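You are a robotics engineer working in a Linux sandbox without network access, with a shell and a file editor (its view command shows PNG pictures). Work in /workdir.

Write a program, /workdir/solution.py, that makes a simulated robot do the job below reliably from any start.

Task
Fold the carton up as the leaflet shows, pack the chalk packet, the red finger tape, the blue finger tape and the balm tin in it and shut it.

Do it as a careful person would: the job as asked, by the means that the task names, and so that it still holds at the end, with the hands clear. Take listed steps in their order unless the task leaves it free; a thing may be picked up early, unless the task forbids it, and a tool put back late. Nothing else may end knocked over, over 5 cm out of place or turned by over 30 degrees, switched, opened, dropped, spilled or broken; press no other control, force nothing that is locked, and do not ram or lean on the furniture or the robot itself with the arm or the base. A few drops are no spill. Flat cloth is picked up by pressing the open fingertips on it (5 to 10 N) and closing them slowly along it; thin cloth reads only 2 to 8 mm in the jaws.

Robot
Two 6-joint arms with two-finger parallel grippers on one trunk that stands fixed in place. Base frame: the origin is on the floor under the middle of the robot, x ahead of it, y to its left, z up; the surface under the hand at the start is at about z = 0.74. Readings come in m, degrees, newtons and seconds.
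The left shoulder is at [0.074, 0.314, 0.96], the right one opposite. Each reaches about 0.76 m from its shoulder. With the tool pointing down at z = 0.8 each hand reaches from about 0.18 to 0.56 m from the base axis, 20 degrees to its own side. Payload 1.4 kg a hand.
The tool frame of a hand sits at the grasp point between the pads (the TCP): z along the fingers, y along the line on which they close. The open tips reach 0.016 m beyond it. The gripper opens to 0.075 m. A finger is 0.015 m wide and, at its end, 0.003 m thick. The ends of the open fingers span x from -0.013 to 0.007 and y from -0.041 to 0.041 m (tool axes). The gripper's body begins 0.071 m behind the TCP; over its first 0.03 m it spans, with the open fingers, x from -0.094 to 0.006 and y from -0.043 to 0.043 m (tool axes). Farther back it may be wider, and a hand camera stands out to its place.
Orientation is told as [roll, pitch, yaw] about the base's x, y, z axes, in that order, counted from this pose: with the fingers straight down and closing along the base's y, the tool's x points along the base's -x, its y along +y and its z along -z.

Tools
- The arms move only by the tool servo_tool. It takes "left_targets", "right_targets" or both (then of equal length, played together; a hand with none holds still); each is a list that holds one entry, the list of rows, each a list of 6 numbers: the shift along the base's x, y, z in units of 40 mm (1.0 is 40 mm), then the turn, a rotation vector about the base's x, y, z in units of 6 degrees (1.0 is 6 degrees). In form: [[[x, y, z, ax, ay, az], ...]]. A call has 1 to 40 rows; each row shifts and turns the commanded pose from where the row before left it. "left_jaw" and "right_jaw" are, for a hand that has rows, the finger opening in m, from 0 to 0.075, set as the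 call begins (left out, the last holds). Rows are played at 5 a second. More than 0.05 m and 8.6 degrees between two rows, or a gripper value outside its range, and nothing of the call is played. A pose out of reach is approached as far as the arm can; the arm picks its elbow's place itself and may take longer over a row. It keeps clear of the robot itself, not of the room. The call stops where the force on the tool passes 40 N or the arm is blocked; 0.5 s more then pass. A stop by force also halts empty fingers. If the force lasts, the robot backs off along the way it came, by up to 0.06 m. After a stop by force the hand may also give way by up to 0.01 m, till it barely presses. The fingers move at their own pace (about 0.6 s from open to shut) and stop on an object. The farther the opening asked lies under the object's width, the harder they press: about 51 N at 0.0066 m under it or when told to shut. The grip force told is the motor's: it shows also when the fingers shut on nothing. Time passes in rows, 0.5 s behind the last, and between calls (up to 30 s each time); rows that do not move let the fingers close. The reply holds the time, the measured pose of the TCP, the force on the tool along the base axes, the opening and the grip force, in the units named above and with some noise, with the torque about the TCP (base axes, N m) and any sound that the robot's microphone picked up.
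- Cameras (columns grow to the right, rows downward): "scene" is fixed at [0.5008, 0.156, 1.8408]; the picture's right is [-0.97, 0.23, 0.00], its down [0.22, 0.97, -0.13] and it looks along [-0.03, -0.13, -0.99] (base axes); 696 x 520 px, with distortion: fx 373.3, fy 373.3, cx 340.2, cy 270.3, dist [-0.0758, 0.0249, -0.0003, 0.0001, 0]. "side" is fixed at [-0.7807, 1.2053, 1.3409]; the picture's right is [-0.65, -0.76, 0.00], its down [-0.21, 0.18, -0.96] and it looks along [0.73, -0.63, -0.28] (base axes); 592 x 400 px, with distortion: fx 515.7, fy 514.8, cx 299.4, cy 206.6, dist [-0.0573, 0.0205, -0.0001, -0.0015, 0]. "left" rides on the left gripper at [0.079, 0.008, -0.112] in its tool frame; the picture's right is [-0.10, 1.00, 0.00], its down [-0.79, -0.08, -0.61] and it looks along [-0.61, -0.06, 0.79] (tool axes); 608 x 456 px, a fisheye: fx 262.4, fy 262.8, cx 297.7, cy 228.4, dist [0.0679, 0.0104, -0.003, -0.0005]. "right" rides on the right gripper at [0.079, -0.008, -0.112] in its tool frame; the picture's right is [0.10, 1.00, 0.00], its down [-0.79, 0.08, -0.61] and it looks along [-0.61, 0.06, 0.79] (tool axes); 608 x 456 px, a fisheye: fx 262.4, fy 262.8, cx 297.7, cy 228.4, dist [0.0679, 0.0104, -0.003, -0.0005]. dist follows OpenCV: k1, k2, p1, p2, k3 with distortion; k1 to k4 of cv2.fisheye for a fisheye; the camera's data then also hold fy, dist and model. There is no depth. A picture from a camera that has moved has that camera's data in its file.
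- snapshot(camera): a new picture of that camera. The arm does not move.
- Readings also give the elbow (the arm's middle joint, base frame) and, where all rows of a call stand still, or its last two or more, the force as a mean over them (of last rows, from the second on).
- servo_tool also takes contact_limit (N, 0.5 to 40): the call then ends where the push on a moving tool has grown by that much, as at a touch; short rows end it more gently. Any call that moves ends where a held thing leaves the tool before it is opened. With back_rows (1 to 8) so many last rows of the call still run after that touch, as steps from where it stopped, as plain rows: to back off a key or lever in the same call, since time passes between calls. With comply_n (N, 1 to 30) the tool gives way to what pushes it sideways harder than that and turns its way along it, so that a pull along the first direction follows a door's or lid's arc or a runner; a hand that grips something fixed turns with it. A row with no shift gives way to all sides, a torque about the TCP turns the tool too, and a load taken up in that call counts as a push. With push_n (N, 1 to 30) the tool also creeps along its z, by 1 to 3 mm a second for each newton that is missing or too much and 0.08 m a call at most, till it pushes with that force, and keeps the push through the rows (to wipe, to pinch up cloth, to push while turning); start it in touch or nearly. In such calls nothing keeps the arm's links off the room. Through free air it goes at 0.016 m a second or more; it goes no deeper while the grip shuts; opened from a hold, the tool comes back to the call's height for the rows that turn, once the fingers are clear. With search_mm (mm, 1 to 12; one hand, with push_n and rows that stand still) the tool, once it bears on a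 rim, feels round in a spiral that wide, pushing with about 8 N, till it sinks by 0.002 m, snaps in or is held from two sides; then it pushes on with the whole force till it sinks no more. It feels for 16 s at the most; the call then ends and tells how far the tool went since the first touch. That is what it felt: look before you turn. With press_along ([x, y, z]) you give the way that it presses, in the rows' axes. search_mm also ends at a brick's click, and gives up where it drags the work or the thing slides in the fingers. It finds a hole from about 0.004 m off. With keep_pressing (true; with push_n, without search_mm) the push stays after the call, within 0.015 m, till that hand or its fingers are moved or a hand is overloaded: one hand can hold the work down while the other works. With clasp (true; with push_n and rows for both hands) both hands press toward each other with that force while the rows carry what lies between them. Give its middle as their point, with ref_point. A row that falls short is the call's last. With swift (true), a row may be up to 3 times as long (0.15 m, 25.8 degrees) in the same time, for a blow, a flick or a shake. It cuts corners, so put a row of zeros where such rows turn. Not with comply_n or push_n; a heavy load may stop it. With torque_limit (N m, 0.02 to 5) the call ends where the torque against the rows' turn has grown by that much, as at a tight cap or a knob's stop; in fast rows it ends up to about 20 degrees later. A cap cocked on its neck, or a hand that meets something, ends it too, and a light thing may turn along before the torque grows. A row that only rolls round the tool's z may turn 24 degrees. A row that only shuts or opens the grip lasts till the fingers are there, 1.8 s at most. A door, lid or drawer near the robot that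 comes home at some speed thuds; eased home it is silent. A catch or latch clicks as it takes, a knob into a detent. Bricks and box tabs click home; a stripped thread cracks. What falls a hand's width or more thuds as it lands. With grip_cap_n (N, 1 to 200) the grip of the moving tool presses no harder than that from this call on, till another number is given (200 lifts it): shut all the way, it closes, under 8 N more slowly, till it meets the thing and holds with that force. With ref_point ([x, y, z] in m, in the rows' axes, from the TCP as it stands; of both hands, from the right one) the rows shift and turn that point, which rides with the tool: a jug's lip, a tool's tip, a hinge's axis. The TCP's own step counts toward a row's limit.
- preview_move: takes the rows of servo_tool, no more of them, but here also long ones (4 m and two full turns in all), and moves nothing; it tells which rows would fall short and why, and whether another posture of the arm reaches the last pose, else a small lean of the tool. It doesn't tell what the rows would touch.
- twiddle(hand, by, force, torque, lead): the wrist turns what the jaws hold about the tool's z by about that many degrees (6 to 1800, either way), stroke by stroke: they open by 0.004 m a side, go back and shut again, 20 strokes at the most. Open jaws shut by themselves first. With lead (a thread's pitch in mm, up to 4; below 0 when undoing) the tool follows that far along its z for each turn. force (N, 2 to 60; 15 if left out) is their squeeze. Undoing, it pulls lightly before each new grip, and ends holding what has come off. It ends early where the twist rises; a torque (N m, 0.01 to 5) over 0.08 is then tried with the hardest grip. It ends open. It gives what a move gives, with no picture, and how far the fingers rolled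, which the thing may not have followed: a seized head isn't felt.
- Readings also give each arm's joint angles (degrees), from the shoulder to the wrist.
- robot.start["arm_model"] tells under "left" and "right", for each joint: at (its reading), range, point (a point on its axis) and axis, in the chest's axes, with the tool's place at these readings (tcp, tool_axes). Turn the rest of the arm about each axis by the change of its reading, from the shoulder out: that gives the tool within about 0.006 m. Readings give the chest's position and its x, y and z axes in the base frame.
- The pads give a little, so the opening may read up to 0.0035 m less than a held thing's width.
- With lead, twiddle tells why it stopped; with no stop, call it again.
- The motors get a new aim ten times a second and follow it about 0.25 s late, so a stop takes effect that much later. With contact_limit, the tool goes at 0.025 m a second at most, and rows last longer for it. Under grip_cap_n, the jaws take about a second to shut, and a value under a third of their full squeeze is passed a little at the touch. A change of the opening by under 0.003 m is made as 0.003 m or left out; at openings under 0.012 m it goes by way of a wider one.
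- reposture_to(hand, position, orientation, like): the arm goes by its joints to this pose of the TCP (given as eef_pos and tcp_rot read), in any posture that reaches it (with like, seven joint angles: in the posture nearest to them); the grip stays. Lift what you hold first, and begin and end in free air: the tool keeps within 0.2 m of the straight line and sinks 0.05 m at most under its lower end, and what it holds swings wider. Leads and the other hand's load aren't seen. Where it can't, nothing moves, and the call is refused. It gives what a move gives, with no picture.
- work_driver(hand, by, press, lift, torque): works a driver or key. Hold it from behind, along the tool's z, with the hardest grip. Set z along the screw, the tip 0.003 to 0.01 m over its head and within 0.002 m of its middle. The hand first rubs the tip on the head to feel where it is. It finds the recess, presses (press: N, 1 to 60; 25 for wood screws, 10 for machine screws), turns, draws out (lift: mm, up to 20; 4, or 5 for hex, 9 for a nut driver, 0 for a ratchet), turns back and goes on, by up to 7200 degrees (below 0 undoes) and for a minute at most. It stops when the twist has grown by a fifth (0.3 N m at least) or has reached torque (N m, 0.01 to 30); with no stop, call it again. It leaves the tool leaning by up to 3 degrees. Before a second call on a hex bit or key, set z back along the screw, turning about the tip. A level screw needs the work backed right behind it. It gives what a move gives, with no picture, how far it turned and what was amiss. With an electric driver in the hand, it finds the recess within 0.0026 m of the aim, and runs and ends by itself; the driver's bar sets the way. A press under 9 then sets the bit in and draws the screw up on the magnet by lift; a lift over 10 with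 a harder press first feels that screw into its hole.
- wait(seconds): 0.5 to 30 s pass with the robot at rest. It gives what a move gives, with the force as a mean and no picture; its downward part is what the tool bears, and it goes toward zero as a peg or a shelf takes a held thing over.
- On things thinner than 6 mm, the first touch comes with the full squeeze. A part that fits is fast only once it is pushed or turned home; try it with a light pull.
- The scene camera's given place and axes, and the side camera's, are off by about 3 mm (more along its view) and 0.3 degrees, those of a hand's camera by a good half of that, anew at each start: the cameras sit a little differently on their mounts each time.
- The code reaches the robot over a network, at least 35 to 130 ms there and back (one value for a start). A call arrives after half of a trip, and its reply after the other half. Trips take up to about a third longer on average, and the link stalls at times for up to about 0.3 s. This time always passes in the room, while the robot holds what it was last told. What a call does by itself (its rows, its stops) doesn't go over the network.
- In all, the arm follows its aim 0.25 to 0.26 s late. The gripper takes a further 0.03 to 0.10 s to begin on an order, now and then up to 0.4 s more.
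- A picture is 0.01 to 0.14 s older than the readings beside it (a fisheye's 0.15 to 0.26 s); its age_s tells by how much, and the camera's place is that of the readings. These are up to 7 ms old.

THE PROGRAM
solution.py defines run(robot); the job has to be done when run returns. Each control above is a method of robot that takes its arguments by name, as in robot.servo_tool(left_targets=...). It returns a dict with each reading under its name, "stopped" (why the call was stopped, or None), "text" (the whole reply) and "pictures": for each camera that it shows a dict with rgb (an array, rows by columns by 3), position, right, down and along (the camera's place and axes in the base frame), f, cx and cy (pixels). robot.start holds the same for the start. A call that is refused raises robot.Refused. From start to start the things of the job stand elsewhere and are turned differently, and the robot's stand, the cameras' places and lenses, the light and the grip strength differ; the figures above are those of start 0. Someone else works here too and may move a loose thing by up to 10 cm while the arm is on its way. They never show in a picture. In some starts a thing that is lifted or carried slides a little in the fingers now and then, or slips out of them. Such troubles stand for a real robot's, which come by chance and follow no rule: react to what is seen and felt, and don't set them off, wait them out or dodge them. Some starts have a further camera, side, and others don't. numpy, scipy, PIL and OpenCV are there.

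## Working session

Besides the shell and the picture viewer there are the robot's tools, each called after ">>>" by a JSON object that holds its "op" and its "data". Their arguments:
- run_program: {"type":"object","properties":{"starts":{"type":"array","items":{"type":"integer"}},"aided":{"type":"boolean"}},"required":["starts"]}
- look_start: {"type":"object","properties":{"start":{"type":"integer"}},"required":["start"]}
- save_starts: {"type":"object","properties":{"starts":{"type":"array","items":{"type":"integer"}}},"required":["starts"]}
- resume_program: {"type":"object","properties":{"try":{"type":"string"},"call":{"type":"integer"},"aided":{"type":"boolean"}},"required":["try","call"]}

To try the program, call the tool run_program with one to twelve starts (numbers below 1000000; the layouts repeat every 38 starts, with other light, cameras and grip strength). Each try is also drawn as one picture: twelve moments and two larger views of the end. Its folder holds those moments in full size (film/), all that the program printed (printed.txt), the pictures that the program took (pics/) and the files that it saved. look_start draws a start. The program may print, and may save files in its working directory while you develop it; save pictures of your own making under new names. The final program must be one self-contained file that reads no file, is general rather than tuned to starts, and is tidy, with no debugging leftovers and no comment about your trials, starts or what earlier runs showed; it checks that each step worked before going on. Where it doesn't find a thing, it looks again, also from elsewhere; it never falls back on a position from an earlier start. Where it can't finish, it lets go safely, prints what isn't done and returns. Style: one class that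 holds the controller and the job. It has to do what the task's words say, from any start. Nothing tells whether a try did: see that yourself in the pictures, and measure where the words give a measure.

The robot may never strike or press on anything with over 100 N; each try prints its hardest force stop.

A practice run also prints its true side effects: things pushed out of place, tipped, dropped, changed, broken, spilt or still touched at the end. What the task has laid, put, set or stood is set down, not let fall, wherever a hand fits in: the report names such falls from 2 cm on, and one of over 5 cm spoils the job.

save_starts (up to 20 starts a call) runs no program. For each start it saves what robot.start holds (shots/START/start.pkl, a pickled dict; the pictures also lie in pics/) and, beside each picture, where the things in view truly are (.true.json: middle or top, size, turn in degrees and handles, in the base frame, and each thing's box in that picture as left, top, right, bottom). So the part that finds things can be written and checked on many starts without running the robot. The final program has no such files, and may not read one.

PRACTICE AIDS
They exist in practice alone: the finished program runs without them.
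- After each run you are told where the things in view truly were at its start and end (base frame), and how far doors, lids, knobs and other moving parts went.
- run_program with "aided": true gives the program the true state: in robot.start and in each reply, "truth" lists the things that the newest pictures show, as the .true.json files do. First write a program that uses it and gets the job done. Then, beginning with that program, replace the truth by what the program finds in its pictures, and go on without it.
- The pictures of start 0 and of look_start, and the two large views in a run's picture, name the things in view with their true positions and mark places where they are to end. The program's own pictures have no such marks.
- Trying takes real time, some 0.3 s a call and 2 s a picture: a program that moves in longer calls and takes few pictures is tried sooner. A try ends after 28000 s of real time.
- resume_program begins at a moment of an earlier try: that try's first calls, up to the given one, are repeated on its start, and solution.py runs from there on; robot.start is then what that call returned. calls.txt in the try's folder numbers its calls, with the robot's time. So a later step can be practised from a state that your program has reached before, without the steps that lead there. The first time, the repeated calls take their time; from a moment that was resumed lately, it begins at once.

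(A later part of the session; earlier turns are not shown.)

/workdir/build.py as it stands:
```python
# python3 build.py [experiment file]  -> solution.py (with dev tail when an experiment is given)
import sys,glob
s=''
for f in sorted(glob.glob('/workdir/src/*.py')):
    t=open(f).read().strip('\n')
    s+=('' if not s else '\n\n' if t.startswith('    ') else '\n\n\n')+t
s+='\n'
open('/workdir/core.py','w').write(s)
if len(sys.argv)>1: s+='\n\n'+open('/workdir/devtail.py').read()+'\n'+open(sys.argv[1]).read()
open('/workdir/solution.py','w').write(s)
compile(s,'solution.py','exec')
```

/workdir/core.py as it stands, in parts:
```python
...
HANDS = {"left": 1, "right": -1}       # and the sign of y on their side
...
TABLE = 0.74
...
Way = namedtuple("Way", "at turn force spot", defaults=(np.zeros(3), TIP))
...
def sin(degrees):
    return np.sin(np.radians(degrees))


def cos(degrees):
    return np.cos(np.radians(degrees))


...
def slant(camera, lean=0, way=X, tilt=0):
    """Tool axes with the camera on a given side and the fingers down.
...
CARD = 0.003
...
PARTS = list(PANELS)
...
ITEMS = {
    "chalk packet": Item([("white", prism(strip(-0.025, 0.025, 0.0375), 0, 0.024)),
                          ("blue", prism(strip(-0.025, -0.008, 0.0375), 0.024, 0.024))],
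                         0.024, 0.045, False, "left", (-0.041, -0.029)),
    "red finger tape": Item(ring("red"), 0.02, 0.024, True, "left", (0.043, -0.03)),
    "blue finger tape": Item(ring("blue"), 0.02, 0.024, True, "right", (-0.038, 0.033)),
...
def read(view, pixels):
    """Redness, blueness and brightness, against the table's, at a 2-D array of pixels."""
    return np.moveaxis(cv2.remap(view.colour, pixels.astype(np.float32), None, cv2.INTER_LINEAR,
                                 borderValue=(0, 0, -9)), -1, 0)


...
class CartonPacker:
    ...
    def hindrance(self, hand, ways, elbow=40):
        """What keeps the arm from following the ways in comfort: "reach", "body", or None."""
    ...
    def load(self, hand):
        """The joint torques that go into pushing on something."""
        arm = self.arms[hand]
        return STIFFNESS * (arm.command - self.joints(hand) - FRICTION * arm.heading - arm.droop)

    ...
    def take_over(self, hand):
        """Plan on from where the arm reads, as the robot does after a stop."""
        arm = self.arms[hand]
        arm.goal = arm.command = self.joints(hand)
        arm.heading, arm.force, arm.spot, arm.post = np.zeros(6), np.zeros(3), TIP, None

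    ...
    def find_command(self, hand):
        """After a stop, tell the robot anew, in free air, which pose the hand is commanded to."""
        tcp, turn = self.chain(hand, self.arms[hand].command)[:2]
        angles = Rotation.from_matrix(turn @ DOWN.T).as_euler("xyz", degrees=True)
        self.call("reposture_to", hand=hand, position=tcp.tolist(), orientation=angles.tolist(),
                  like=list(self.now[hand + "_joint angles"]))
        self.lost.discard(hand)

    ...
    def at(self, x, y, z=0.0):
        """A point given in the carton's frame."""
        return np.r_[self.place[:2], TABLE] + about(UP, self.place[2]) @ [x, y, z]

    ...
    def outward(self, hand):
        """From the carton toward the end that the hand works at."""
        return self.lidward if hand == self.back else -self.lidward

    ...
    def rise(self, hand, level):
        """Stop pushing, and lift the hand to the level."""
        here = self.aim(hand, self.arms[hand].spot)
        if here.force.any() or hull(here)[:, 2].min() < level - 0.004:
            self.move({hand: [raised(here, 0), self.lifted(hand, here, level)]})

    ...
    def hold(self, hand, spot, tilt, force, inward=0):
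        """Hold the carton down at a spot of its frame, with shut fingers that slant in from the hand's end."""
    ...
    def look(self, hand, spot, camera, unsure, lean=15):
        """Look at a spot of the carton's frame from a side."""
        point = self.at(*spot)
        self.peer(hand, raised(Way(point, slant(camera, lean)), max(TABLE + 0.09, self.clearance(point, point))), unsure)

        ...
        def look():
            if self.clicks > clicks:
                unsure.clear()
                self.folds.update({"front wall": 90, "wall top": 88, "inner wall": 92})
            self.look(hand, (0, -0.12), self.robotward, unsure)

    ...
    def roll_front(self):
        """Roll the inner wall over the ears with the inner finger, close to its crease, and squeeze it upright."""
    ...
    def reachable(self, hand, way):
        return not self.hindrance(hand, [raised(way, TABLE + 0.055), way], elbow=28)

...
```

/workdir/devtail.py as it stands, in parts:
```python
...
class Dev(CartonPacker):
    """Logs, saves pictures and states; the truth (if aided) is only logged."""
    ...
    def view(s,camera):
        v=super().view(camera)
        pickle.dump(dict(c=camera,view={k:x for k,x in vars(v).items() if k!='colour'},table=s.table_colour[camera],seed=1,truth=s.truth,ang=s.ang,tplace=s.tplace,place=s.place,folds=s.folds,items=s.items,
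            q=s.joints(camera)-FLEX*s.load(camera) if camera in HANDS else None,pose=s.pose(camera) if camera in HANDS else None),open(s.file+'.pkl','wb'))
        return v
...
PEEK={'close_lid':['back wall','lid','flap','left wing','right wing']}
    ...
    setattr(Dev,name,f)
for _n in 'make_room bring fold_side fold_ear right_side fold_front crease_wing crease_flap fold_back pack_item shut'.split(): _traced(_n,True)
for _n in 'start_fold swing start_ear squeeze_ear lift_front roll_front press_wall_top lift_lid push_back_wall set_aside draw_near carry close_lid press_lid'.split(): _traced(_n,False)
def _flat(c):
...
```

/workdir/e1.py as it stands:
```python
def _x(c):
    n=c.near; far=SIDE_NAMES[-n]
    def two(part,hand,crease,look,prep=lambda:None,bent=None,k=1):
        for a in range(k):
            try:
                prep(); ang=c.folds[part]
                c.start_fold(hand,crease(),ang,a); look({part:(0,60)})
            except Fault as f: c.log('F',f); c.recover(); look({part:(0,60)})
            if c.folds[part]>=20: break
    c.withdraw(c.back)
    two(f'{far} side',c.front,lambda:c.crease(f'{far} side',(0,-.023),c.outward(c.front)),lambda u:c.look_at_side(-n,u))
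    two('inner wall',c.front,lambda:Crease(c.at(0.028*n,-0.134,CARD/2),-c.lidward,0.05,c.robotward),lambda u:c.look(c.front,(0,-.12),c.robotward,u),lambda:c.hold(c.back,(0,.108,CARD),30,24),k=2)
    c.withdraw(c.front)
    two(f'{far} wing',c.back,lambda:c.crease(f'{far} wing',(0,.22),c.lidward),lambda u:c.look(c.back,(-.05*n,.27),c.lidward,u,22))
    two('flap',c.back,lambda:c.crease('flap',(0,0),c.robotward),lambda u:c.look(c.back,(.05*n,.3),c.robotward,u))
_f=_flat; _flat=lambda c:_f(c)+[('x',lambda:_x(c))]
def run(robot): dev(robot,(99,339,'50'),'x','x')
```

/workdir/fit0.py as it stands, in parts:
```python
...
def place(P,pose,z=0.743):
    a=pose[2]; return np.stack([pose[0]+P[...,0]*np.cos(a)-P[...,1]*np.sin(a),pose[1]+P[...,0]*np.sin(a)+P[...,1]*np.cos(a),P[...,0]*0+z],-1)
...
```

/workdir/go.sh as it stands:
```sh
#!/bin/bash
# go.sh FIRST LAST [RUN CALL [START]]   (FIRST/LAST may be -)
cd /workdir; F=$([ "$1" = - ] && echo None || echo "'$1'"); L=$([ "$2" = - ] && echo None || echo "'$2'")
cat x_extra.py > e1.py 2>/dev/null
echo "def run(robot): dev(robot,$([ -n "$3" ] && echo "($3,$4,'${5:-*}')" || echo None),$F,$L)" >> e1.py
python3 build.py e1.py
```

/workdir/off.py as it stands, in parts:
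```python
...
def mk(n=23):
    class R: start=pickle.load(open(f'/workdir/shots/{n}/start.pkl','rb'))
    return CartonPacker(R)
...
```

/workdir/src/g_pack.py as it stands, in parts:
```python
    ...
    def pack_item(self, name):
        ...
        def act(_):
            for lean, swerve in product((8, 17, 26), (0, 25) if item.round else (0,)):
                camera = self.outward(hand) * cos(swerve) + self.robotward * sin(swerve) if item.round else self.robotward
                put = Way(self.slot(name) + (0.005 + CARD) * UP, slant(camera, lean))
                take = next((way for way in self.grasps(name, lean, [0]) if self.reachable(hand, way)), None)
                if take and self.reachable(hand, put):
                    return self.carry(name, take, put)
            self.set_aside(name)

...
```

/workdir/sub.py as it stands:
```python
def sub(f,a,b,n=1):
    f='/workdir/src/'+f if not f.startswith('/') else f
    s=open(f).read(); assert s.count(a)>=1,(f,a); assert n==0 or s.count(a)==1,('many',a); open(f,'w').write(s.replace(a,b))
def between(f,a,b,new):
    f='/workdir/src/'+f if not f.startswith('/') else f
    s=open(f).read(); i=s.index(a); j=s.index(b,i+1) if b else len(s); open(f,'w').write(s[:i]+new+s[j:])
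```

```bash
cd /workdir && cat > t1.py <<'EOF'
from off import *
c=mk(14)
c.__dict__.update(pickle.load(open('runs/108_start52/st_1606.pkl','rb')))
c.call=lambda *a,**k:{'text':''}
name='balm tin'; item,hand=ITEMS[name],ITEMS[name].hand
p0=c.place.copy()
for d in (0,0),(.01,.015),(.02,.03):
  c.place=p0+np.r_[d,0]; o=[]
  for lean,swerve in product((17,26,32,38),(25,40)):
    camera=c.outward(hand)*cos(swerve)+c.robotward*sin(swerve)
    put=Way(c.at(0,0)+[.038,.033,.008],slant(camera,lean))
    o.append((lean,swerve,c.reachable(hand,put),not c.hindrance(hand,[put],28)))
  print(d,o)
EOF
python3 t1.py; grep -h "ri \[" runs/108_start52/log.txt | tail -22 | head -12| cut -c1-60;  grep "####\|le \[" runs/108_start52/log.txt | sed -n 20,75p | cut -c1-50 | tr '\n' '|'
```

```text
(0, 0) [(17, 25, False, False), (17, 40, False, False), (26, 25, False, True), (26, 40, False, True), (32, 25, True, True), (32, 40, True, True), (38, 25, True, True), (38, 40, True, True)]
(0.01, 0.015) [(17, 25, False, False), (17, 40, False, False), (26, 25, False, False), (26, 40, False, False), (32, 25, True, True), (32, 40, True, True), (38, 25, True, True), (38, 40, True, True)]
(0.02, 0.03) [(17, 25, False, False), (17, 40, False, False), (26, 25, False, False), (26, 40, False, False), (32, 25, False, False), (32, 40, False, False), (38, 25, True, True), (38, 40, True, True)]
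1204   ri [0.395 0.095] 175.4 q=0.79 e=[-0.5  0.2  0.4]
1249   ri [0.42  0.089] 177.6 q=0.85 e=[ 1.7 -0.3 -0.4] rw=4
1270   ri [0.423 0.091] 178.8 q=0.86 e=[ 2.5 -0.5 -0.2] rw=2
1319   ri [0.423 0.091] 178.9 q=0.78 e=[ 2.2 -0.3 -0.1] rw=9
1324   ri [0.426 0.089] 178.7 q=0.91 e=[ 5.  -1.9 -0.3]
1349   ri [0.423 0.095] 179.2 q=0.86 e=[0.8 2.3 0.2] f=13/20
1370   ri [0.425 0.107] 179.3 q=0.89 e=[0.7 1.  0.3] f=28/29
1407   ri [0.426 0.106] 179.2 q=0.77 e=[ 2.  -0.5  0.2] f=68
1412   ri [0.426 0.104] 179.2 q=0.77 e=[ 2.1 -2.2  0.2] rs=9
1438   ri [0.427 0.105] 179.1 q=0.88 e=[ 3.1 -1.3  0.1] bw=1
1476   ri [0.425 0.107] 179.3 q=0.74 e=[0.7 1.1 0.3] fw=96/8
1567   ri [0.422 0.107] 179.5 q=0.76 e=[-1.5  0.3  0.5] rs=1
679 #### fold_ear right -1 t=725 real=1002|726 #### fold_ear left 1 t=772 real=1078|733   le [0.409 0.084] 178.6 q=0.73 e=[ 1.1 -1.  -|758   le [0.409 0.084] 178.8 q=0.78 e=[ 0.9 -1.  -|780   le [0.41  0.087] 178.9 q=0.77 e=[ 2.1  1.2 -|780 #### fold_ear left -1 t=828 real=1160|785   le [0.41  0.086] 178.9 q=0.62 e=[ 1.7  1.  -|803   le [0.41  0.084] 178.6 q=0.58 e=[ 1.9 -1.  -|825   le [0.411 0.087] 178.9 q=0.59 e=[ 2.9  1.3 -|825 #### right_side -1 t=871 real=1233|830   le [0.411 0.086] 178.9 q=0.68 e=[ 2.8  0.4 -|848   le [0.41  0.086] 178.9 q=0.70 e=[ 2.4  0.5 -|848 #### right_side 1 t=887 real=1259|853   le [0.41  0.083] 178.7 q=0.72 e=[ 1.7 -1.9 -|871   le [0.409 0.086] 178.8 q=0.80 e=[ 1.6  0.8 -|871 #### fold_front  t=903 real=1287|876   le [0.408 0.084] 178.8 q=0.69 e=[ 0.6 -1.5 -|897   le [0.408 0.083] 178.7 q=0.65 e=[-0.2 -2.7 -|919   le [0.408 0.083] 178.8 q=0.69 e=[ 0.5 -2.5 -|947   le [0.408 0.082] 178.8 q=0.65 e=[ 0.  -3.1 -|968   le [0.408 0.082] 178.7 q=0.62 e=[ 0.6 -3.2 -|989   le [0.409 0.085] 179.0 q=0.62 e=[ 1.3 -0.3 -|1010   le [0.407 0.083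] 178.7 q=0.61 e=[-1.7 -2.4 |1034   le [0.408 0.083] 178.7 q=0.65 e=[-1.2 -2.3 |1073   le [0.41  0.086] 178.8 q=0.70 e=[ 1.2  0.4 |1107   le [0.409 0.086] 179.0 q=0.69 e=[0.4 0.2 0.|1107 #### crease_wing -1 t=1193 real=1788|1199 #### crease_wing 1 t=1292 real=1948|1212 #### bring  t=1309 real=1975|1217   le [0.396 0.092] 175.0 q=0.65 e=[ 0.1 -2.2 |1244   le [0.419 0.09 ] 177.9 q=0.71 e=[ 0.9  0.6 |1319 #### crease_flap  t=1418 real=2162|1407 #### fold_back  t=1517 real=2308|1476 #### pack_item chalk packet t=1616 real=2464|1489   le [0.426 0.101] 179.2 q=0.73 e=[ 2.  -5.1 |1520   le [0.426 0.101] 179.4 q=0.75 e=[ 2.4 -4.9 |1520 #### pack_item red finger tape t=1665 real=25|1525   le [0.426 0.102] 179.5 q=0.74 e=[ 2.3 -4.7 |1556   le [0.427 0.102] 179.6 q=0.75 e=[ 2.9 -4.4 |1556 #### pack_item blue finger tape t=1703 real=2|1606 #### pack_item balm tin t=1760 real=2611|1956 #### end t=2105 real=2916|
```

```bash
cd /workdir && python3 - <<'EOF'
from sub import *
sub('g_pack.py',"product((8, 17, 26), (0, 25) if item.round else (0,))","product((8, 17, 26, 32, 38), (0, 25) if item.round else (0,))")
EOF
awk '$1>=822 && $1<1130' runs/108_start56/log.txt | cut -c1-140; head -4 runs/108_start56/log.txt | cut -c1-200;  cat mv.sh; ./mv.sh 995 1110 108 56
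```

```text
822   le [0.418 0.056] 180.1 q=0.81 e=[2.6 0.7 0.1] rs=93 rbe=79/86 lbe=81/88
822 #### fold_front  t=885 real=1241
827   le [0.417 0.054] 180.0 q=0.76 e=[ 1.1 -1.  -0. ]
827  > start_fold left 0.0 0.0
848   le [0.418 0.053] 179.6 q=0.77 e=[ 1.7 -2.5 -0.4] iw=11/6
848  > start_fold left 11.34 1.0
869   le [0.417 0.052] 179.5 q=0.75 e=[ 0.6 -3.  -0.5] iw=13/5
869  > start_fold left 13.219 2.0
890   le [0.418 0.053] 179.6 q=0.74 e=[ 0.9 -2.2 -0.4] iw=15/15 lfe=86/76
890  > start_fold left 15.313 3.0
911   le [0.418 0.053] 179.6 q=0.74 e=[ 1.1 -2.4 -0.4] iw=16/12
911  > start_fold left 16.275 4.0
932   le [0.418 0.053] 179.5 q=0.75 e=[ 1.  -2.4 -0.5] iw=17/8
932  > start_fold left 16.556 5.0
953   le [0.42  0.052] 179.0 q=0.70 e=[ 1.7 -2.6 -0. ] iw=16/14
953  > start_fold left 16.427 6.0
974   le [0.421 0.053] 178.5 q=0.74 e=[ 1.3 -2.5 -0.5] iw=18/15
974  > start_fold left 17.738 7.0
995   le [0.421 0.053] 178.5 q=0.72 e=[ 0.9 -2.4 -0.5] iw=21/20 lfe=86/76
1004  > lift_front
1019   le [0.423 0.052] 178.4 q=0.77 e=[ 3.8 -3.3 -0.6] fw=44/46 iw=28/21
1019  > roll_front
1037 !! STOP stopped in row 3 (left hand): the held thing left the tool; the commanded pose is now the measured one
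1039 !! STOP stopped in row 5 (left hand): the held thing left the tool; the commanded pose is now the measured one
1060   le [0.422 0.057] 178.5 q=0.75 e=[ 2.3  1.6 -0.5] fw=53/52 wt=67/30 iw=30/70
1060  > roll_front
1090 !! STOP stopped in row 1 (left hand): the held thing left the tool; the commanded pose is now the measured one
1105   le [0.422 0.057] 178.7 q=0.79 e=[1.7 1.9 0.7] fw=53/52 wt=69/32 iw=31/72
1105  > roll_front
8 survey [  0.411   0.152 183.642] off [-0.387  1.073] edge 0.245 wall -0.500 {'chal': array([  0.52,   0.55, 352.  ]), 'blue': array([ 0.67, -0.25,  0.  ]), 'balm': array([ 0.57, -0.21,  0.  ])}
8 foot 0.665 bench [  0.41    0.055 180.   ] [  0.385   0.055 180.   ]
128 calibrated left True [-0.2  0.1  0.1  3.3 -1.1  0.3] [ 0.5  0.4 -5.3 -0.7 -1.2  1.3]
252 calibrated right True [ 0.4  0.1 -0.   1.5  1.8  1.4] [ 0.7 -0.9 -2.8  0.7  1.6 -2.3]
#!/bin/bash
# mv.sh FROM TO [run [start]]
cd /workdir; R=$(printf %03d ${3:-$((10#$(ls runs|tail -1|cut -c1-3)))})
awk -v a=$1 -v b=$2 '$1>=a&&$1<=b' runs/${R}_start${4:-*}/moves.txt | sed -E 's/\. +/ /g; s/\.\]/]/g; s/\[ +/[/g; s/ +\]/]/g; s/ +/ /g; s/-0([] ])/0\1/g; s/\b0\.([0-9])/.\1/g'
998 r [3 104 95] err [-2.1 3 -.9] dr [1 1 0] F [0 -1 -1] w .0 g 40.1
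1000 r [11 9 92] err [-1.3 .8 3.3] dr [1 -1 0] F [0 0 0] w .0 g 40.6
1002 r [10 8 11] err [.1 1.7 2] dr [0 -1 0] F [0 -1 1] w .0 g 41.1
1004 r [9 8 8] err [1.4 2.1 5.3] dr [0 -1 0] F [0 -1 -22] w .0 g 40.9
1006 l [-1 -193 79] err [.9 .5 .7] dr [1 0 0] F [1 1 2] w 74.6 g .1
1008 l [0 -192 5] err [-.3 -.6 -.1] dr [0 -1 0] F [0 1 2] w 74.6 g .1
1010 l [2 -163 5] err [-2.1 -4.8 .1] dr [-1 0 -1] F [0 0 1] w 74.6 g .1
1012 l [2 -64 69] err [-1.6 .8 1.8] dr [-1 1 0] F [0 -4 -3] w 74.6 g .9
1014 l [0 -167 120] err [.3 -2.9 -.4] dr [0 0 -1] F [0 1 1] w 74.6 g .1
1017 l [0 -118 111] err [0 -1.6 .8] dr [-1 0 0] F [0 0 0] w 74.6 g .0
1021 l [0 -151 139] err [.3 .8 .9] dr [1 0 0] F [0 0 1] w 44.6 g .0
1023 l [-1 -149 70] err [1.3 -.7 2.3] dr [0 0 -1] F [0 0 0] w 44.6 g .0
1025 l [-1 -74 75] err [1.3 -5.4 4.4] dr [-1 -1 0] F [0 -3 0] w 44.2 g .1
1027 l [-3 -62 68] err [2.4 -10.4 -.3] dr [-1 -1 0] F [0 -5 -5] w 44.6 g .0
1029 l [-4 -57 58] err [3.4 -10.5 -5.4] dr [-1 0 -1] F [0 -2 -8] w 44.6 g 1.5
1031 l [-3 -61 48] err [3.3 -4.7 -10.9] dr [0 -1 0] F [-1 3 -9] w 44.9 g 3.0
1033 l [-4 -63 44] err [4.1 -1.5 -11.9] dr [1 -1 -1] F [0 2 -9] w 26.4 g 2.8
1035 l [-3 -58 34] err [3 -.5 -9.6] dr [1 -1 0] F [0 1 -10] w 26.4 g 3.2
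1041 l [3 -61 18] err [-2.6 2.8 -18.3] dr [2 0 0] F [-1 2 -6] w 26.4 g 1.9
1043 l [7 -60 2] err [-6.7 3.3 -23.8] dr [2 0 0] F [0 2 -3] w 26.1 g .7
1045 l [8 -76 1] err [-8.1 -1.9 -18.7] dr [-1 1 0] F [0 1 0] w 17.8 g 15.0
1047 l [6 -80 1] err [-6.3 1.9 -14.9] dr [0 1 0] F [0 1 -1] w 10.9 g 16.8
1048 l [6 -80 1] err [-6.3 1.9 -14.9] dr [0 1 0] F [0 1 -2] w 10.9 g 16.7
1050 l [8 -80 0] err [-8.4 2.6 -11.7] dr [1 1 0] F [0 0 5] w 10.6 g 15.3
1051 l [8 -80 1] err [-7.6 2.3 -11.1] dr [0 1 0] F [0 0 5] w 30.7 g .8
1052 l [9 -80 1] err [-8.8 1.9 -11] dr [0 1 0] F [0 0 5] w 59.7 g .2
1054 l [6 -81 98] err [-5.6 3.2 -2.1] dr [1 0 0] F [0 0 2] w 59.7 g .1
1058 l [6 -121 90] err [-6.3 1.3 .5] dr [1 0 0] F [0 0 0] w 74.6 g .0
1062 l [2 -118 97] err [-3.7 2.5 .3] dr [1 0 0] F [0 0 0] w 74.6 g .0
1064 l [2 -150 139] err [-2 .4 -.2] dr [1 0 0] F [0 1 2] w 36.6 g .1
1066 l [3 -151 65] err [-3.2 .7 .9] dr [1 -1 -1] F [0 0 1] w 36.6 g .0
1068 l [3 -99 65] err [-3.5 -1.2 .8] dr [0 0 0] F [0 -1 0] w 36.6 g .1
1070 l [3 -81 65] err [-3.1 .6 .7] dr [0 0 0] F [0 -1 -1] w 36.6 g .4
1072 l [3 -67 65] err [-2.6 1.4 1.4] dr [0 0 0] F [0 -2 -1] w 36.6 g .5
1074 l [2 -60 66] err [-2.1 4.4 2.4] dr [0 0 0] F [0 -4 -2] w 36.6 g .9
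1076 l [2 -58 67] err [-2.4 2.3 2.7] dr [0 0 0] F [0 -3 -1] w 36.6 g .9
1078 l [4 -61 45] err [-4.1 -4.4 -14.2] dr [1 -1 -1] F [-1 1 -7] w 28.1 g 1.2
1080 l [3 -62 43] err [-3.2 -2.8 -12.8] dr [1 -1 -1] F [0 3 -8] w 25.7 g 3.1
1082 l [3 -62 25] err [-3.3 2.9 -18.6] dr [2 0 -1] F [0 2 -6] w 25.4 g 2.0
1084 l [6 -62 14] err [-6.2 4.6 -21.8] dr [2 0 -1] F [0 2 -5] w 25.4 g 1.5
1086 l [9 -63 2] err [-8.8 6.2 -23.6] dr [2 1 0] F [0 2 -4] w 25.4 g 1.2
1088 l [9 -74 3] err [-9.4 -3.5 -17.5] dr [-1 2 0] F [1 2 -1] w 15.8 g 1.3
1092 l [7 -76 2] err [-7.1 -1.4 -14.4] dr [0 1 0] F [0 1 -1] w 9.2 g 7.5
1093 l [7 -76 2] err [-7.1 -1.4 -14.5] dr [0 1 0] F [0 1 -1] w 9.2 g 6.9
1095 l [9 -77 1] err [-8.8 -.4 -11.4] dr [1 1 0] F [1 1 6] w 9.2 g 6.9
1096 l [8 -77 1] err [-8.2 -.7 -11.5] dr [0 1 0] F [1 1 6] w 30.4 g .1
1097 l [8 -78 1] err [-8.2 .4 -10.8] dr [1 1 0] F [1 1 5] w 60.4 g .6
1099 l [4 -78 99] err [-3.8 -.3 -1.3] dr [1 0 0] F [0 0 2] w 60.4 g .0
1103 l [5 -122 90] err [-4.8 1.8 0] dr [0 1 0] F [0 0 0] w 74.9 g .0
1107 l [3 -151 136] err [-3.3 .6 -.4] dr [1 0 0] F [0 1 1] w 37.0 g .0
1109 l [3 -151 65] err [-3.1 .7 1] dr [0 -1 0] F [0 0 1] w 37.0 g .1
```

```bash
cd /workdir && for s in 54 61 46; do k=$(grep "> roll_front" runs/108_start$s/log.txt | head -1 | cut -d' ' -f1); echo == $s; grep -B1 -A3 "> roll_front" runs/108_start$s/log.txt | cut -c1-110|head -8; ./mv.sh $((k+4)) $((k+32)) 108 $s | sed 's/ dr \[[^]]*\]//'; done
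```

```text
== 54
1055   le [0.421 0.051] 179.1 q=0.82 e=[-0.8 -1.8  0.1] fw=45/46 wt=0/6 iw=24/18 rs=98/92
1055  > roll_front
1077 !! STOP stopped in row 5 (left hand): the held thing left the tool; the commanded pose is now the measure
1094   le [0.423 0.055] 179.2 q=0.81 e=[1.2 0.7 0.2] fw=88/90 iw=12/101 rs=97/91
1094  > press_wall_top
1059 l [-1 -150 70] err [1 -.3 2.5] F [0 0 0] w 45.0 g .1
1061 l [-3 -75 74] err [3.1 -3.6 3.4] F [0 -3 0] w 44.7 g .0
1063 l [-4 -66 68] err [3.9 -7 -.2] F [0 -5 -5] w 45.0 g .1
1065 l [-5 -60 60] err [4.7 -7.3 -4.1] F [0 -3 -8] w 45.0 g 1.1
1067 l [-4 -63 45] err [4.4 -2.4 -13.8] F [-1 3 -8] w 45.5 g 2.8
1069 l [-5 -65 40] err [5.2 .1 -16.1] F [-1 3 -8] w 27.0 g 1.9
1071 l [-3 -61 29] err [3.5 2.1 -15.2] F [-1 2 -6] w 24.3 g 2.6
1073 l [0 -60 19] err [.4 2.5 -16.9] F [0 2 -6] w 24.3 g 2.4
1075 l [3 -62 4] err [-3 5 -22.2] F [0 2 -3] w 26.5 g 1.0
1079 l [4 -81 2] err [-4.2 3.5 -17.8] F [0 0 -1] w 15.5 g .2
1081 l [3 -80 2] err [-3.4 2 -14.4] F [0 0 -2] w 8.8 g 24.1
1082 l [3 -80 1] err [-3 1.5 -14.6] F [0 0 -2] w 9.5 g 6.6
1084 l [5 -81 1] err [-4.5 3 -10.8] F [0 0 5] w 9.5 g 5.6
1085 l [5 -82 1] err [-4.5 4.2 -10.8] F [0 0 5] w 30.2 g .1
1086 l [4 -84 2] err [-4.3 5.7 -10.1] F [0 0 4] w 60.2 g .1
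== 61
903   le [0.411 0.053] 181.0 q=0.73 e=[ 0.4 -2.2 -0. ] fw=44/45 iw=27/23
903  > roll_front
927 !! STOP stopped in row 1 (left hand): the held thing left the tool; the commanded pose is now the measured
942   le [0.417 0.056] 181.2 q=0.59 e=[ 6.  -0.6  0.2] fw=90/90 iw=92/108 rs=84/90 rbe=91/86
942  > press_wall_top
976   le [0.414 0.056] 181.3 q=0.63 e=[ 3.9 -0.4  0.3] fw=88/90 iw=88/106
983  > roll_front
1003 !! STOP stopped in row 5 (left hand): the held thing left the tool; the commanded pose is now the measure
907 l [-2 -152 69] err [1.7 2.5 .6] F [0 -1 -1] w 44.9 g .0
909 l [-2 -77 73] err [1.9 -2.3 2.7] F [0 -4 -1] w 44.9 g .0
911 l [-2 -69 68] err [2.3 -3.6 .1] F [0 -7 -7] w 44.6 g .1
913 l [-3 -62 59] err [3.4 -4.9 -4.5] F [0 -3 -9] w 45.2 g .4
915 l [-4 -66 44] err [3.9 .5 -14.6] F [-1 2 -9] w 45.5 g 2.6
917 l [-4 -66 39] err [4.4 1.6 -16.9] F [-1 2 -8] w 27.1 g 2.1
919 l [-3 -61 28] err [2.6 2.3 -15.7] F [-1 2 -7] w 27.1 g 2.0
921 l [-1 -60 17] err [.6 2.1 -18.9] F [-1 2 -6] w 26.7 g 2.2
923 l [2 -58 6] err [-1.6 .3 -20.3] F [-1 2 -5] w 25.7 g 10.1
925 l [3 -75 4] err [-3.3 -2.7 -16.3] F [0 1 -1] w 17.5 g 13.7
929 l [1 -79 3] err [-1.5 .8 -12.8] F [0 0 -2] w 8.3 g 55.1
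930 l [1 -79 3] err [-1.4 .8 -12.8] F [0 0 -2] w 8.3 g 55.2
932 l [3 -80 3] err [-3.5 1.9 -9.1] F [0 0 4] w 8.3 g 54.8
933 l [4 -81 4] err [-4.3 2.6 -8.2] F [0 0 4] w 30.4 g .1
934 l [4 -80 3] err [-4 2.4 -8.6] F [0 0 4] w 60.4 g .1
== 46
875   le [0.414 0.052] 179.4 q=0.65 e=[ 0.4 -2.6 -0.6] fw=44/45 iw=27/22 lfe=82/90 lbe=82/88
875  > roll_front
897 !! STOP stopped in row 5 (left hand): the held thing left the tool; the commanded pose is now the measured
901    SOUND heard: click, click
914   le [0.415 0.055] 179.6 q=0.64 e=[2.1 0.1 0.6] wt=88/81 iw=92/98 lfe=84/90 lbe=82/88
879 l [1 -150 69] err [-.8 -.1 .9] F [0 0 0] w 44.9 g .1
881 l [2 -74 72] err [-1.6 -4.5 2] F [0 -2 1] w 44.7 g .0
883 l [-2 -64 67] err [1.7 -8.4 -.8] F [0 -5 -5] w 44.7 g .0
885 l [-2 -60 61] err [1.9 -7.3 -2.7] F [0 -3 -10] w 45.1 g .9
887 l [-2 -63 46] err [2.2 -2.7 -12.6] F [-1 3 -9] w 45.4 g 2.4
889 l [-3 -65 42] err [3.1 .2 -14.5] F [-1 2 -8] w 26.9 g 2.4
891 l [0 -62 24] err [.2 3.5 -20] F [-1 2 -6] w 26.7 g 1.9
893 l [3 -61 13] err [-2.9 3.3 -22.6] F [0 2 -4] w 26.5 g 1.1
895 l [5 -58 4] err [-5.1 .3 -22] F [0 2 -4] w 25.7 g 11.5
899 l [5 -82 2] err [-5.4 3.6 -17.6] F [0 0 0] w 16.0 g .1
901 l [4 -80 2] err [-4 1.6 -13.9] F [0 0 -2] w 8.8 g 26.0
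902 l [4 -80 2] err [-3.9 1.7 -14.5] F [0 0 -1] w 9.5 g 5.1
904 l [5 -80 1] err [-4.9 2 -11.3] F [0 0 6] w 9.5 g 4.0
905 l [5 -84 2] err [-4.9 5.6 -10.5] F [0 -1 5] w 30.4 g .1
906 l [5 -84 3] err [-4.6 6.4 -9.5] F [0 -1 5] w 60.5 g .2
```

```bash
cd /workdir && python3 pv.py 108_start56:1019 108_start56:1060 2>&1 | tail -3 || true; cat pv.py | head -20
```

```text
    f=glob.glob(f'runs/{sys.argv[1]}/p{int(k):04d}*.pkl')[0]; v,d=load(f)
                                       ~~~^^^
ValueError: invalid literal for int() with base 10: '108_start56:1060'
from tr import *
ims=[]
for k in sys.argv[2:]:
    f=glob.glob(f'runs/{sys.argv[1]}/p{int(k):04d}*.pkl')[0]; v,d=load(f)
    ims.append(draw(v,d['place']if 0 else np.r_[d['place']],{**d['folds'],**{k:x for k,x in d['ang'].items() if k in PARTS}},text=f[-11:-4]))
sheet(ims,min(3,len(ims)),sc=.8 if len(ims)>2 else 1)
```

```bash
cd /workdir && cat >> devtail.py <<'EOF'
def _jump(c,run,call):
    """After resuming at any call: take the arms over and the carton's state from that call's view."""
    c.now=c.robot.start; c.k=call
    for h in HANDS: c.take_over(h); c.lost.add(h)
    d=pickle.load(open(glob.glob(f'/workdir/runs/{run}/p{call:04d}*.pkl')[0],'rb')); c.place=d['place']; c.folds={**d['folds'],**{k:v for k,v in d['ang'].items() if k in PARTS and abs(v)>1}}
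    for h in HANDS: c.rise(h,TABLE+.09); c.find_command(h)
EOF
cat > x_extra.py <<'EOF'
PEEK['roll_front']=['front wall','wall top','inner wall','left front ear','right front ear']
def _x(c):
    _jump(c,'108_start56',1019)
    c.hold(c.back, (0.01 * c.near, 0.01, CARD), 18, 22)
    c.roll_front(); c.look(c.front,(0,-.12),c.robotward,{"front wall": (0, 100), "inner wall": (0,120)})
_f=_flat; _flat=lambda c:_f(c)+[('x',lambda:_x(c))]
EOF
./go.sh x x 108 822 56
```

```text
(no output)
```

>>> {"op": "resume_program", "data": {"try": "runs/108_start56", "call": 1019, "aided": true}}

```text
start 56: the program ran to its end; ended at 1198 s after 64 calls; force stops 0; side effects: kit box is still touched; picture: runs/116_start56/film.png
truly, at the start (base frame, m): carton middle [0.411, 0.151, 0.741], turned -176.0 degrees; chalk packet middle [0.515, 0.543, 0.752], turned -8.0 degrees; carton inside top [0.411, 0.15, 0.743], turned -176.0 degrees; finger tape middle [0.373, 0.423, 0.75], turned -40.0 degrees; finger tape middle [0.668, -0.253, 0.75], turned -11.0 degrees; balm tin middle [0.565, -0.215, 0.75], turned -141.0 degrees; carton right front ear middle [0.283, 0.251, 0.741], turned to -0.0 degrees (shut 90.0, open 0.0); carton front wall middle [0.404, 0.258, 0.741], turned to -0.0 degrees (shut 90.0, open 0.0); carton right side middle [0.29, 0.144, 0.741], turned to 0.0 degrees (shut 90.0, open 0.0); carton wall top middle [0.402, 0.285, 0.741], turned to -0.0 degrees (shut 90.0, open 0.0); carton inner wall middle [0.4, 0.313, 0.741], turned to -0.0 degrees (shut 90.0, open 0.0); carton right back ear middle [0.297, 0.038, 0.741], turned to 0.0 degrees (shut 90.0, open 0.0); carton left front ear middle [0.524, 0.266, 0.741], turned to -0.0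 degrees (shut 90.0, open 0.0); carton back wall middle [0.417, 0.045, 0.741], turned to -0.0 degrees (shut 90.0, open 0.0); carton left side middle [0.531, 0.159, 0.741], turned to 0.0 degrees (shut 90.0, open 0.0); carton lid flap middle [0.43, -0.152, 0.741], turned to 0.0 degrees (shut 90.0, open 0.0)
truly, at the end (base frame, m): carton middle [0.399, 0.023, 0.741], turned 180.0 degrees; chalk packet middle [0.515, 0.543, 0.752], turned -8.0 degrees; carton inside top [0.399, 0.021, 0.743], turned 180.0 degrees; finger tape middle [0.373, 0.423, 0.75], turned -40.0 degrees; finger tape middle [0.668, -0.253, 0.75], turned -11.0 degrees; balm tin middle [0.534, -0.342, 0.75], turned 114.0 degrees; carton inner wall middle [0.399, 0.146, 0.808], turned to 21.1 degrees (shut 90.0, open 0.0); carton front wall middle [0.399, 0.12, 0.761], turned to 50.4 degrees (shut 90.0, open 0.0); carton left front ear middle [0.47, 0.102, 0.77], turned to 88.3 degrees (shut 90.0, open 0.0); carton wall top middle [0.399, 0.138, 0.782], turned to 3.3 degrees (shut 90.0, open 0.0); carton left side middle [0.499, 0.023, 0.766], turned to 81.6 degrees (shut 90.0, open 0.0); carton right front ear middle [0.33, 0.101, 0.768], turned to 89.8 degrees (shut 90.0, open 0.0); carton right side middle [0.301, 0.023, 0.766], turned to 86.3 degrees (shut 90.0, open 0.0); carton left back ear middle [0.472, -0.057, 0.77], turned to 87.7 degrees (shut 90.0, open 0.0); carton back wall middle [0.399, -0.084, 0.741], turned to 0.0 degrees (shut 90.0, open 0.0); carton right back ear middle [0.328, -0.058, 0.768], turned to 85.3 degrees (shut 90.0, open 0.0)
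truly, parts that move: carton right front ear turns from 90 (shut) to 0 (open) degrees: -0 at the start, -69.4 to 166.7 on the way, 89.8 at the end; carton front wall turns from 90 (shut) to 0 (open) degrees: -0 at the start, -2.3 to 91.1 on the way, 50.4 at the end; carton right side turns from 90 (shut) to 0 (open) degrees: 0 at the start, 0 to 157.9 on the way, 86.3 at the end; carton wall top turns from 90 (shut) to 0 (open) degrees: -0 at the start, -3 to 13.4 on the way, 3.3 at the end; carton inner wall turns from 90 (shut) to 0 (open) degrees: -0 at the start, -0 to 47.5 on the way, 21.1 at the end; carton right back ear turns from 90 (shut) to 0 (open) degrees: 0 at the start, -69.3 to 163.8 on the way, 85.3 at the end; carton left front ear turns from 90 (shut) to 0 (open) degrees: -0 at the start, -23.5 to 165.1 on the way, 88.3 at the end; carton back wall turns from 90 (shut) to 0 (open) degrees: -0 at the start, -0 to 2.8 on the way, 0 at the end
```

```bash
cd /workdir && cut -c1-130 runs/116_start56/log.txt; ./mv.sh 1030 1200 116 | sed 's/ dr \[[^]]*\]//'
```

```text
1030  > roll_front
1037       ~ fw=69 wt=4 iw=22 lfe=88 rfe=90 
1040       ~ fw=83 wt=5 iw=24 lfe=88 rfe=90 
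1043       ~ fw=81 wt=4 iw=21 lfe=88 rfe=90 
1046       ~ fw=56 wt=3 iw=22 lfe=88 rfe=90 
1049       ~ fw=54 wt=3 iw=21 lfe=88 rfe=90 
1052       ~ fw=61 wt=3 iw=21 lfe=88 rfe=90 
1055       ~ fw=69 wt=4 iw=22 lfe=88 rfe=90 
1058       ~ fw=76 wt=4 iw=22 lfe=88 rfe=90 
1061       ~ fw=82 wt=5 iw=24 lfe=88 rfe=90 
1064       ~ fw=82 wt=6 iw=26 lfe=88 rfe=90 
1066       ~ fw=82 wt=6 iw=26 lfe=88 rfe=90 
1069       ~ fw=82 wt=6 iw=26 lfe=88 rfe=90 
1071       ~ fw=91 wt=5 iw=22 lfe=91 rfe=91 
1073       ~ fw=91 wt=5 iw=21 lfe=95 rfe=105 
1082   le [0.402 0.052] 180.2 q=0.64 e=[ 3.8 27.7  0.2] fw=77/50 iw=91/21
1082 #### end t=1196 real=77
1083 truth {'rs': 86, 'rw': 0, 'rbe': 85, 'rfe': 90, 'f': 0, 'l': 0, 'bw': 0, 'fw': 50, 'wt': 3, 'iw': 21, 'lfe': 88, 'ls': 82, 'l
1030 r [10 9 9] err [-.4 .7 5.7] F [0 0 -23] w .0 g 40.2
1032 l [2 -150 139] err [-2 .5 .5] F [0 0 1] w 44.6 g .1
1034 l [2 -150 71] err [-2.3 -.4 2.9] F [0 0 0] w 44.6 g .0
1036 l [3 -71 77] err [-2.8 -7.9 7.1] F [0 -2 0] w 44.6 g .1
1039 l [-1 -57 61] err [1 -15.2 -6.3] F [-1 -2 -3] w 44.6 g .0
1042 l [-3 -61 55] err [3.3 -5.9 -8.9] F [-1 -2 -7] w 44.6 g .8
1045 l [19 -93 12] err [-18.4 27.6 -46.8] F [-1 1 -2] w 44.2 g .1
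1048 l [16 -99 9] err [-15.2 34.6 -47] F [-1 -1 -1] w 26.1 g .1
1051 l [11 -89 6] err [-10.3 30.7 -37.6] F [-1 -1 -3] w 26.1 g .0
1054 l [12 -85 3] err [-10.9 27.1 -32.7] F [-1 -1 -4] w 26.1 g .1
1057 l [11 -85 0] err [-10.3 27.9 -26.1] F [-1 -2 -5] w 26.1 g .1
1060 l [7 -90 3] err [-6.4 11.9 -16.6] F [0 -1 -1] w 16.2 g .1
1063 l [2 -87 2] err [-1.3 9.4 -14.2] F [-1 -1 -2] w 8.3 g .0
1065 l [1 -87 2] err [-1 9.2 -14.4] F [-1 -1 -2] w 8.3 g .0
1068 l [2 -87 1] err [-2.3 9.1 -11.4] F [0 -1 5] w 8.3 g .0
1070 l [3 -88 0] err [-2.7 10 -11.5] F [0 -1 5] w 30.0 g .1
1072 l [4 -104 3] err [-3.2 26 -8.7] F [-1 -3 3] w 59.7 g .0
1075 l [2 -89 97] err [-1.5 10.6 -2.6] F [0 -1 2] w 60.1 g .0
1078 l [1 -86 112] err [-.6 7.6 .2] F [0 -1 1] w 60.1 g .1
1080 l [4 -121 112] err [-4.2 .9 0] F [0 0 0] w 74.9 g .1
```

```bash
cd /workdir && python3 - <<'EOF'
from sub import *
s=open('/workdir/devtail.py').read(); s=s[:s.index('def _jump')]; open('/workdir/devtail.py','w').write(s)
sub('/workdir/devtail.py',"'make_room bring fold_side","'make_room bring roll_front fold_side")
sub('/workdir/devtail.py',"lift_front roll_front press_wall_top","lift_front press_wall_top")
EOF
cat > x_extra.py <<'EOF'
PEEK['roll_front']=['front wall','wall top','inner wall','left front ear','right front ear']
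_r=Dev.roll_front; _n=[0]
def _rf(c):
    _n[0]+=1
    if _n[0]>2: raise RuntimeError('enough')
    _r(c)
Dev.roll_front=_rf
EOF
./go.sh front front 108 822 56
```

```text
(no output)
```

>>> {"op": "resume_program", "data": {"try": "runs/108_start56", "call": 822, "aided": true}}

```text
start 56: the program ran to its end; ended at 1065 s after 194 calls; force stops 0; side effects: kit box is still touched; picture: runs/117_start56/film.png
truly, at the start (base frame, m): carton middle [0.411, 0.151, 0.741], turned -176.0 degrees; chalk packet middle [0.515, 0.543, 0.752], turned -8.0 degrees; carton inside top [0.411, 0.15, 0.743], turned -176.0 degrees; finger tape middle [0.373, 0.423, 0.75], turned -40.0 degrees; finger tape middle [0.668, -0.253, 0.75], turned -11.0 degrees; balm tin middle [0.565, -0.215, 0.75], turned -141.0 degrees; carton right front ear middle [0.283, 0.251, 0.741], turned to -0.0 degrees (shut 90.0, open 0.0); carton front wall middle [0.404, 0.258, 0.741], turned to -0.0 degrees (shut 90.0, open 0.0); carton right side middle [0.29, 0.144, 0.741], turned to 0.0 degrees (shut 90.0, open 0.0); carton wall top middle [0.402, 0.285, 0.741], turned to -0.0 degrees (shut 90.0, open 0.0); carton inner wall middle [0.4, 0.313, 0.741], turned to -0.0 degrees (shut 90.0, open 0.0); carton right back ear middle [0.297, 0.038, 0.741], turned to 0.0 degrees (shut 90.0, open 0.0); carton left front ear middle [0.524, 0.266, 0.741], turned to -0.0 degrees (shut 90.0, open 0.0); carton back wall middle [0.417, 0.045, 0.741], turned to -0.0 degrees (shut 90.0, open 0.0); carton left side middle [0.531, 0.159, 0.741], turned to 0.0 degrees (shut 90.0, open 0.0); carton lid flap middle [0.43, -0.152, 0.741], turned to 0.0 degrees (shut 90.0, open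 0.0)
truly, at the end (base frame, m): carton middle [0.416, 0.055, 0.741], turned -180.0 degrees; chalk packet middle [0.515, 0.543, 0.752], turned -8.0 degrees; carton inside top [0.416, 0.053, 0.743], turned -180.0 degrees; finger tape middle [0.373, 0.423, 0.75], turned -40.0 degrees; finger tape middle [0.668, -0.253, 0.75], turned -11.0 degrees; balm tin middle [0.534, -0.342, 0.75], turned 114.0 degrees; carton inner wall middle [0.416, 0.144, 0.794], turned to 77.8 degrees (shut 90.0, open 0.0); carton wall top middle [0.416, 0.167, 0.784], turned to 32.0 degrees (shut 90.0, open 0.0); carton right back ear middle [0.348, -0.026, 0.766], turned to 85.5 degrees (shut 90.0, open 0.0); carton right side middle [0.32, 0.055, 0.766], turned to 90.3 degrees (shut 90.0, open 0.0); carton front wall middle [0.416, 0.151, 0.761], turned to 52.2 degrees (shut 90.0, open 0.0); carton back wall middle [0.417, -0.052, 0.741], turned to 0.0 degrees (shut 90.0, open 0.0); carton left back ear middle [0.487, -0.024, 0.768], turned to 87.9 degrees (shut 90.0, open 0.0); carton right front ear middle [0.349, 0.133, 0.766], turned to 89.5 degrees (shut 90.0, open 0.0); carton left side middle [0.514, 0.055, 0.766], turned to 86.6 degrees (shut 90.0, open 0.0); carton left front ear middle [0.485, 0.134, 0.768], turned to 88.3 degrees (shut 90.0, open 0.0)
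truly, parts that move: carton right front ear turns from 90 (shut) to 0 (open) degrees: -0 at the start, -69.4 to 166.7 on the way, 89.5 at the end; carton front wall turns from 90 (shut) to 0 (open) degrees: -0 at the start, -0.1 to 90.6 on the way, 52.2 at the end; carton right side turns from 90 (shut) to 0 (open) degrees: 0 at the start, 0 to 157.9 on the way, 90.3 at the end; carton wall top turns from 90 (shut) to 0 (open) degrees: -0 at the start, -0 to 58.8 on the way, 32 at the end; carton inner wall turns from 90 (shut) to 0 (open) degrees: -0 at the start, -0.1 to 131.9 on the way, 77.8 at the end; carton right back ear turns from 90 (shut) to 0 (open) degrees: 0 at the start, -69.3 to 163.8 on the way, 85.5 at the end; carton left front ear turns from 90 (shut) to 0 (open) degrees: -0 at the start, -23.5 to 165.1 on the way, 88.3 at the end; carton back wall turns from 90 (shut) to 0 (open) degrees: -0 at the start, -0 to 2.8 on the way, 0 at the end
```

```bash
cd /workdir && cut -c1-110 runs/117_start56/log.txt
```

```text
822 #### fold_front  t=885 real=0
827   le [0.417 0.054] 179.9 q=0.78 e=[ 1.3 -1.5 -0.1] rbe=79/86
827  > start_fold left 0.0 0.0
852   le [0.417 0.053] 179.8 q=0.77 e=[ 1.3 -1.6 -0.2] iw=16/12 rbe=80/86
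852  > start_fold left 16.34 1.0
882   le [0.417 0.053] 179.9 q=0.75 e=[ 1.  -2.1 -0.1] iw=20/24 rbe=79/86
891  > lift_front
906   le [0.417 0.052] 180.1 q=0.75 e=[ 1.3 -2.6  0.1] fw=45/45 iw=29/25 rs=97/90 rbe=78/86
906 #### roll_front  t=980 real=115
913       ~ fw=90 wt=5 iw=27 lfe=90 rfe=90 
916       ~ fw=91 wt=16 iw=50 lfe=90 rfe=90 
919       ~ fw=91 wt=22 iw=56 lfe=90 rfe=90 
922       ~ fw=88 wt=22 iw=119 lfe=89 rfe=90 
925       ~ fw=90 wt=21 iw=129 lfe=90 rfe=90 
928       ~ fw=90 wt=20 iw=131 lfe=90 rfe=90 
931       ~ fw=90 wt=21 iw=132 lfe=90 rfe=90 
934       ~ fw=90 wt=23 iw=132 lfe=90 rfe=90 
937       ~ fw=90 wt=42 iw=126 lfe=90 rfe=90 
939 !! STOP stopped in row 1 (left hand): the held thing left the tool; the commanded pose is now the measured
942       ~ fw=90 wt=58 iw=120 lfe=90 rfe=90 
944       ~ fw=90 wt=59 iw=120 lfe=90 rfe=90 
947       ~ fw=90 wt=59 iw=120 lfe=90 rfe=90 
949       ~ fw=89 wt=47 iw=116 lfe=90 rfe=90 
951       ~ fw=85 wt=39 iw=100 lfe=89 rfe=90 
959   le [0.418 0.058] 180.1 q=0.79 e=[1.9 2.2 0.1] fw=54/52 wt=70/32 iw=36/78 rbe=79/86
959 #### roll_front  t=1022 real=182
966       ~ fw=52 wt=32 iw=78 lfe=88 rfe=90 
969       ~ fw=53 wt=32 iw=78 lfe=88 rfe=90 
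972       ~ fw=67 wt=32 iw=78 lfe=88 rfe=90 
975       ~ fw=78 wt=32 iw=78 lfe=88 rfe=90 
978       ~ fw=80 wt=32 iw=78 lfe=88 rfe=90 
981       ~ fw=79 wt=35 iw=92 lfe=89 rfe=90 
984       ~ fw=79 wt=35 iw=92 lfe=89 rfe=89 
987       ~ fw=80 wt=35 iw=94 lfe=89 rfe=89 
990       ~ fw=90 wt=48 iw=120 lfe=90 rfe=90 
993       ~ fw=90 wt=48 iw=123 lfe=90 rfe=90 
996       ~ fw=90 wt=48 iw=122 lfe=90 rfe=90 
999       ~ fw=91 wt=54 iw=123 lfe=90 rfe=90 
1001       ~ fw=90 wt=57 iw=121 lfe=90 rfe=90 
1004       ~ fw=90 wt=58 iw=120 lfe=90 rfe=90 
1006       ~ fw=90 wt=48 iw=117 lfe=90 rfe=90 
1008       ~ fw=85 wt=39 iw=101 lfe=89 rfe=90 
1015   le [0.418 0.059] 180.1 q=0.83 e=[2.3 3.3 0.1] fw=55/52 wt=69/32 iw=39/78 rbe=79/86
1015 EXC [('dev', 1951), ('f', 1936), ('fold_front', 1366), ('fold', 1088), ('persist', 465), ('act_or_slide',
1016 truth {'rs': 90, 'rw': 0, 'rbe': 86, 'rfe': 90, 'f': 0, 'l': 0, 'bw': 0, 'fw': 52, 'wt': 32, 'iw': 78, 'l
```

```bash
cd /workdir && grep -h "fold_front" runs/108_start54/log.txt runs/108_start48/log.txt runs/099_start49/log.txt runs/099_start57/log.txt runs/108_start61/log.txt| grep "####"; for r in runs/099_start* runs/108_start*; do echo $r $(grep -c "> roll_front" $r/log.txt) $(grep -c "> press_wall_top" $r/log.txt) $(grep "> roll_front\|> press_wall\|click" $r/log.txt | head -7 | sed -E 's/.*roll_front/R/; s/.*press_wall_top/P/; s/.*heard: //' | tr '\n' ' '); done; ./go.sh front front 108 $(grep "#### fold_front" runs/108_start48/log.txt | cut -d' ' -f1) 48
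```

```text
963 #### fold_front  t=974 real=1361
762 #### fold_front  t=790 real=1171
900 #### fold_front  t=957 real=747
925 #### fold_front  t=943 real=746
790 #### fold_front  t=793 real=1167
runs/099_start39 1 1 R P click, click
runs/099_start40 1 1 R click, click P
runs/099_start41 1 1 R click, click P
runs/099_start44 1 1 R click, click P
runs/099_start45 2 1 R R P click, click
runs/099_start49 2 1 R R click, click P
runs/099_start50 1 1 R P click, click
runs/099_start57 2 1 R R P click, click
runs/099_start60 1 1 R click, click P
runs/099_start64 1 1 R P click, click
runs/108_start46 1 1 R click, click P
runs/108_start48 2 1 R R P click, click
runs/108_start51 1 1 R click, click P
runs/108_start52 1 1 R P click, click
runs/108_start54 1 1 R P click, click
runs/108_start55 2 2 R P R P click, click
runs/108_start56 9 0 R R R R R R R
runs/108_start59 0 0 1306 EXC [('logged', 1891), ('f', 1918), ('fold_front', 1351), ('fold', 1084), ('persist', 466)] Fault("the inner wall's tabs do not click in")
runs/108_start61 2 2 R P R P click, click
runs/108_start62 1 1 R click, click P
```

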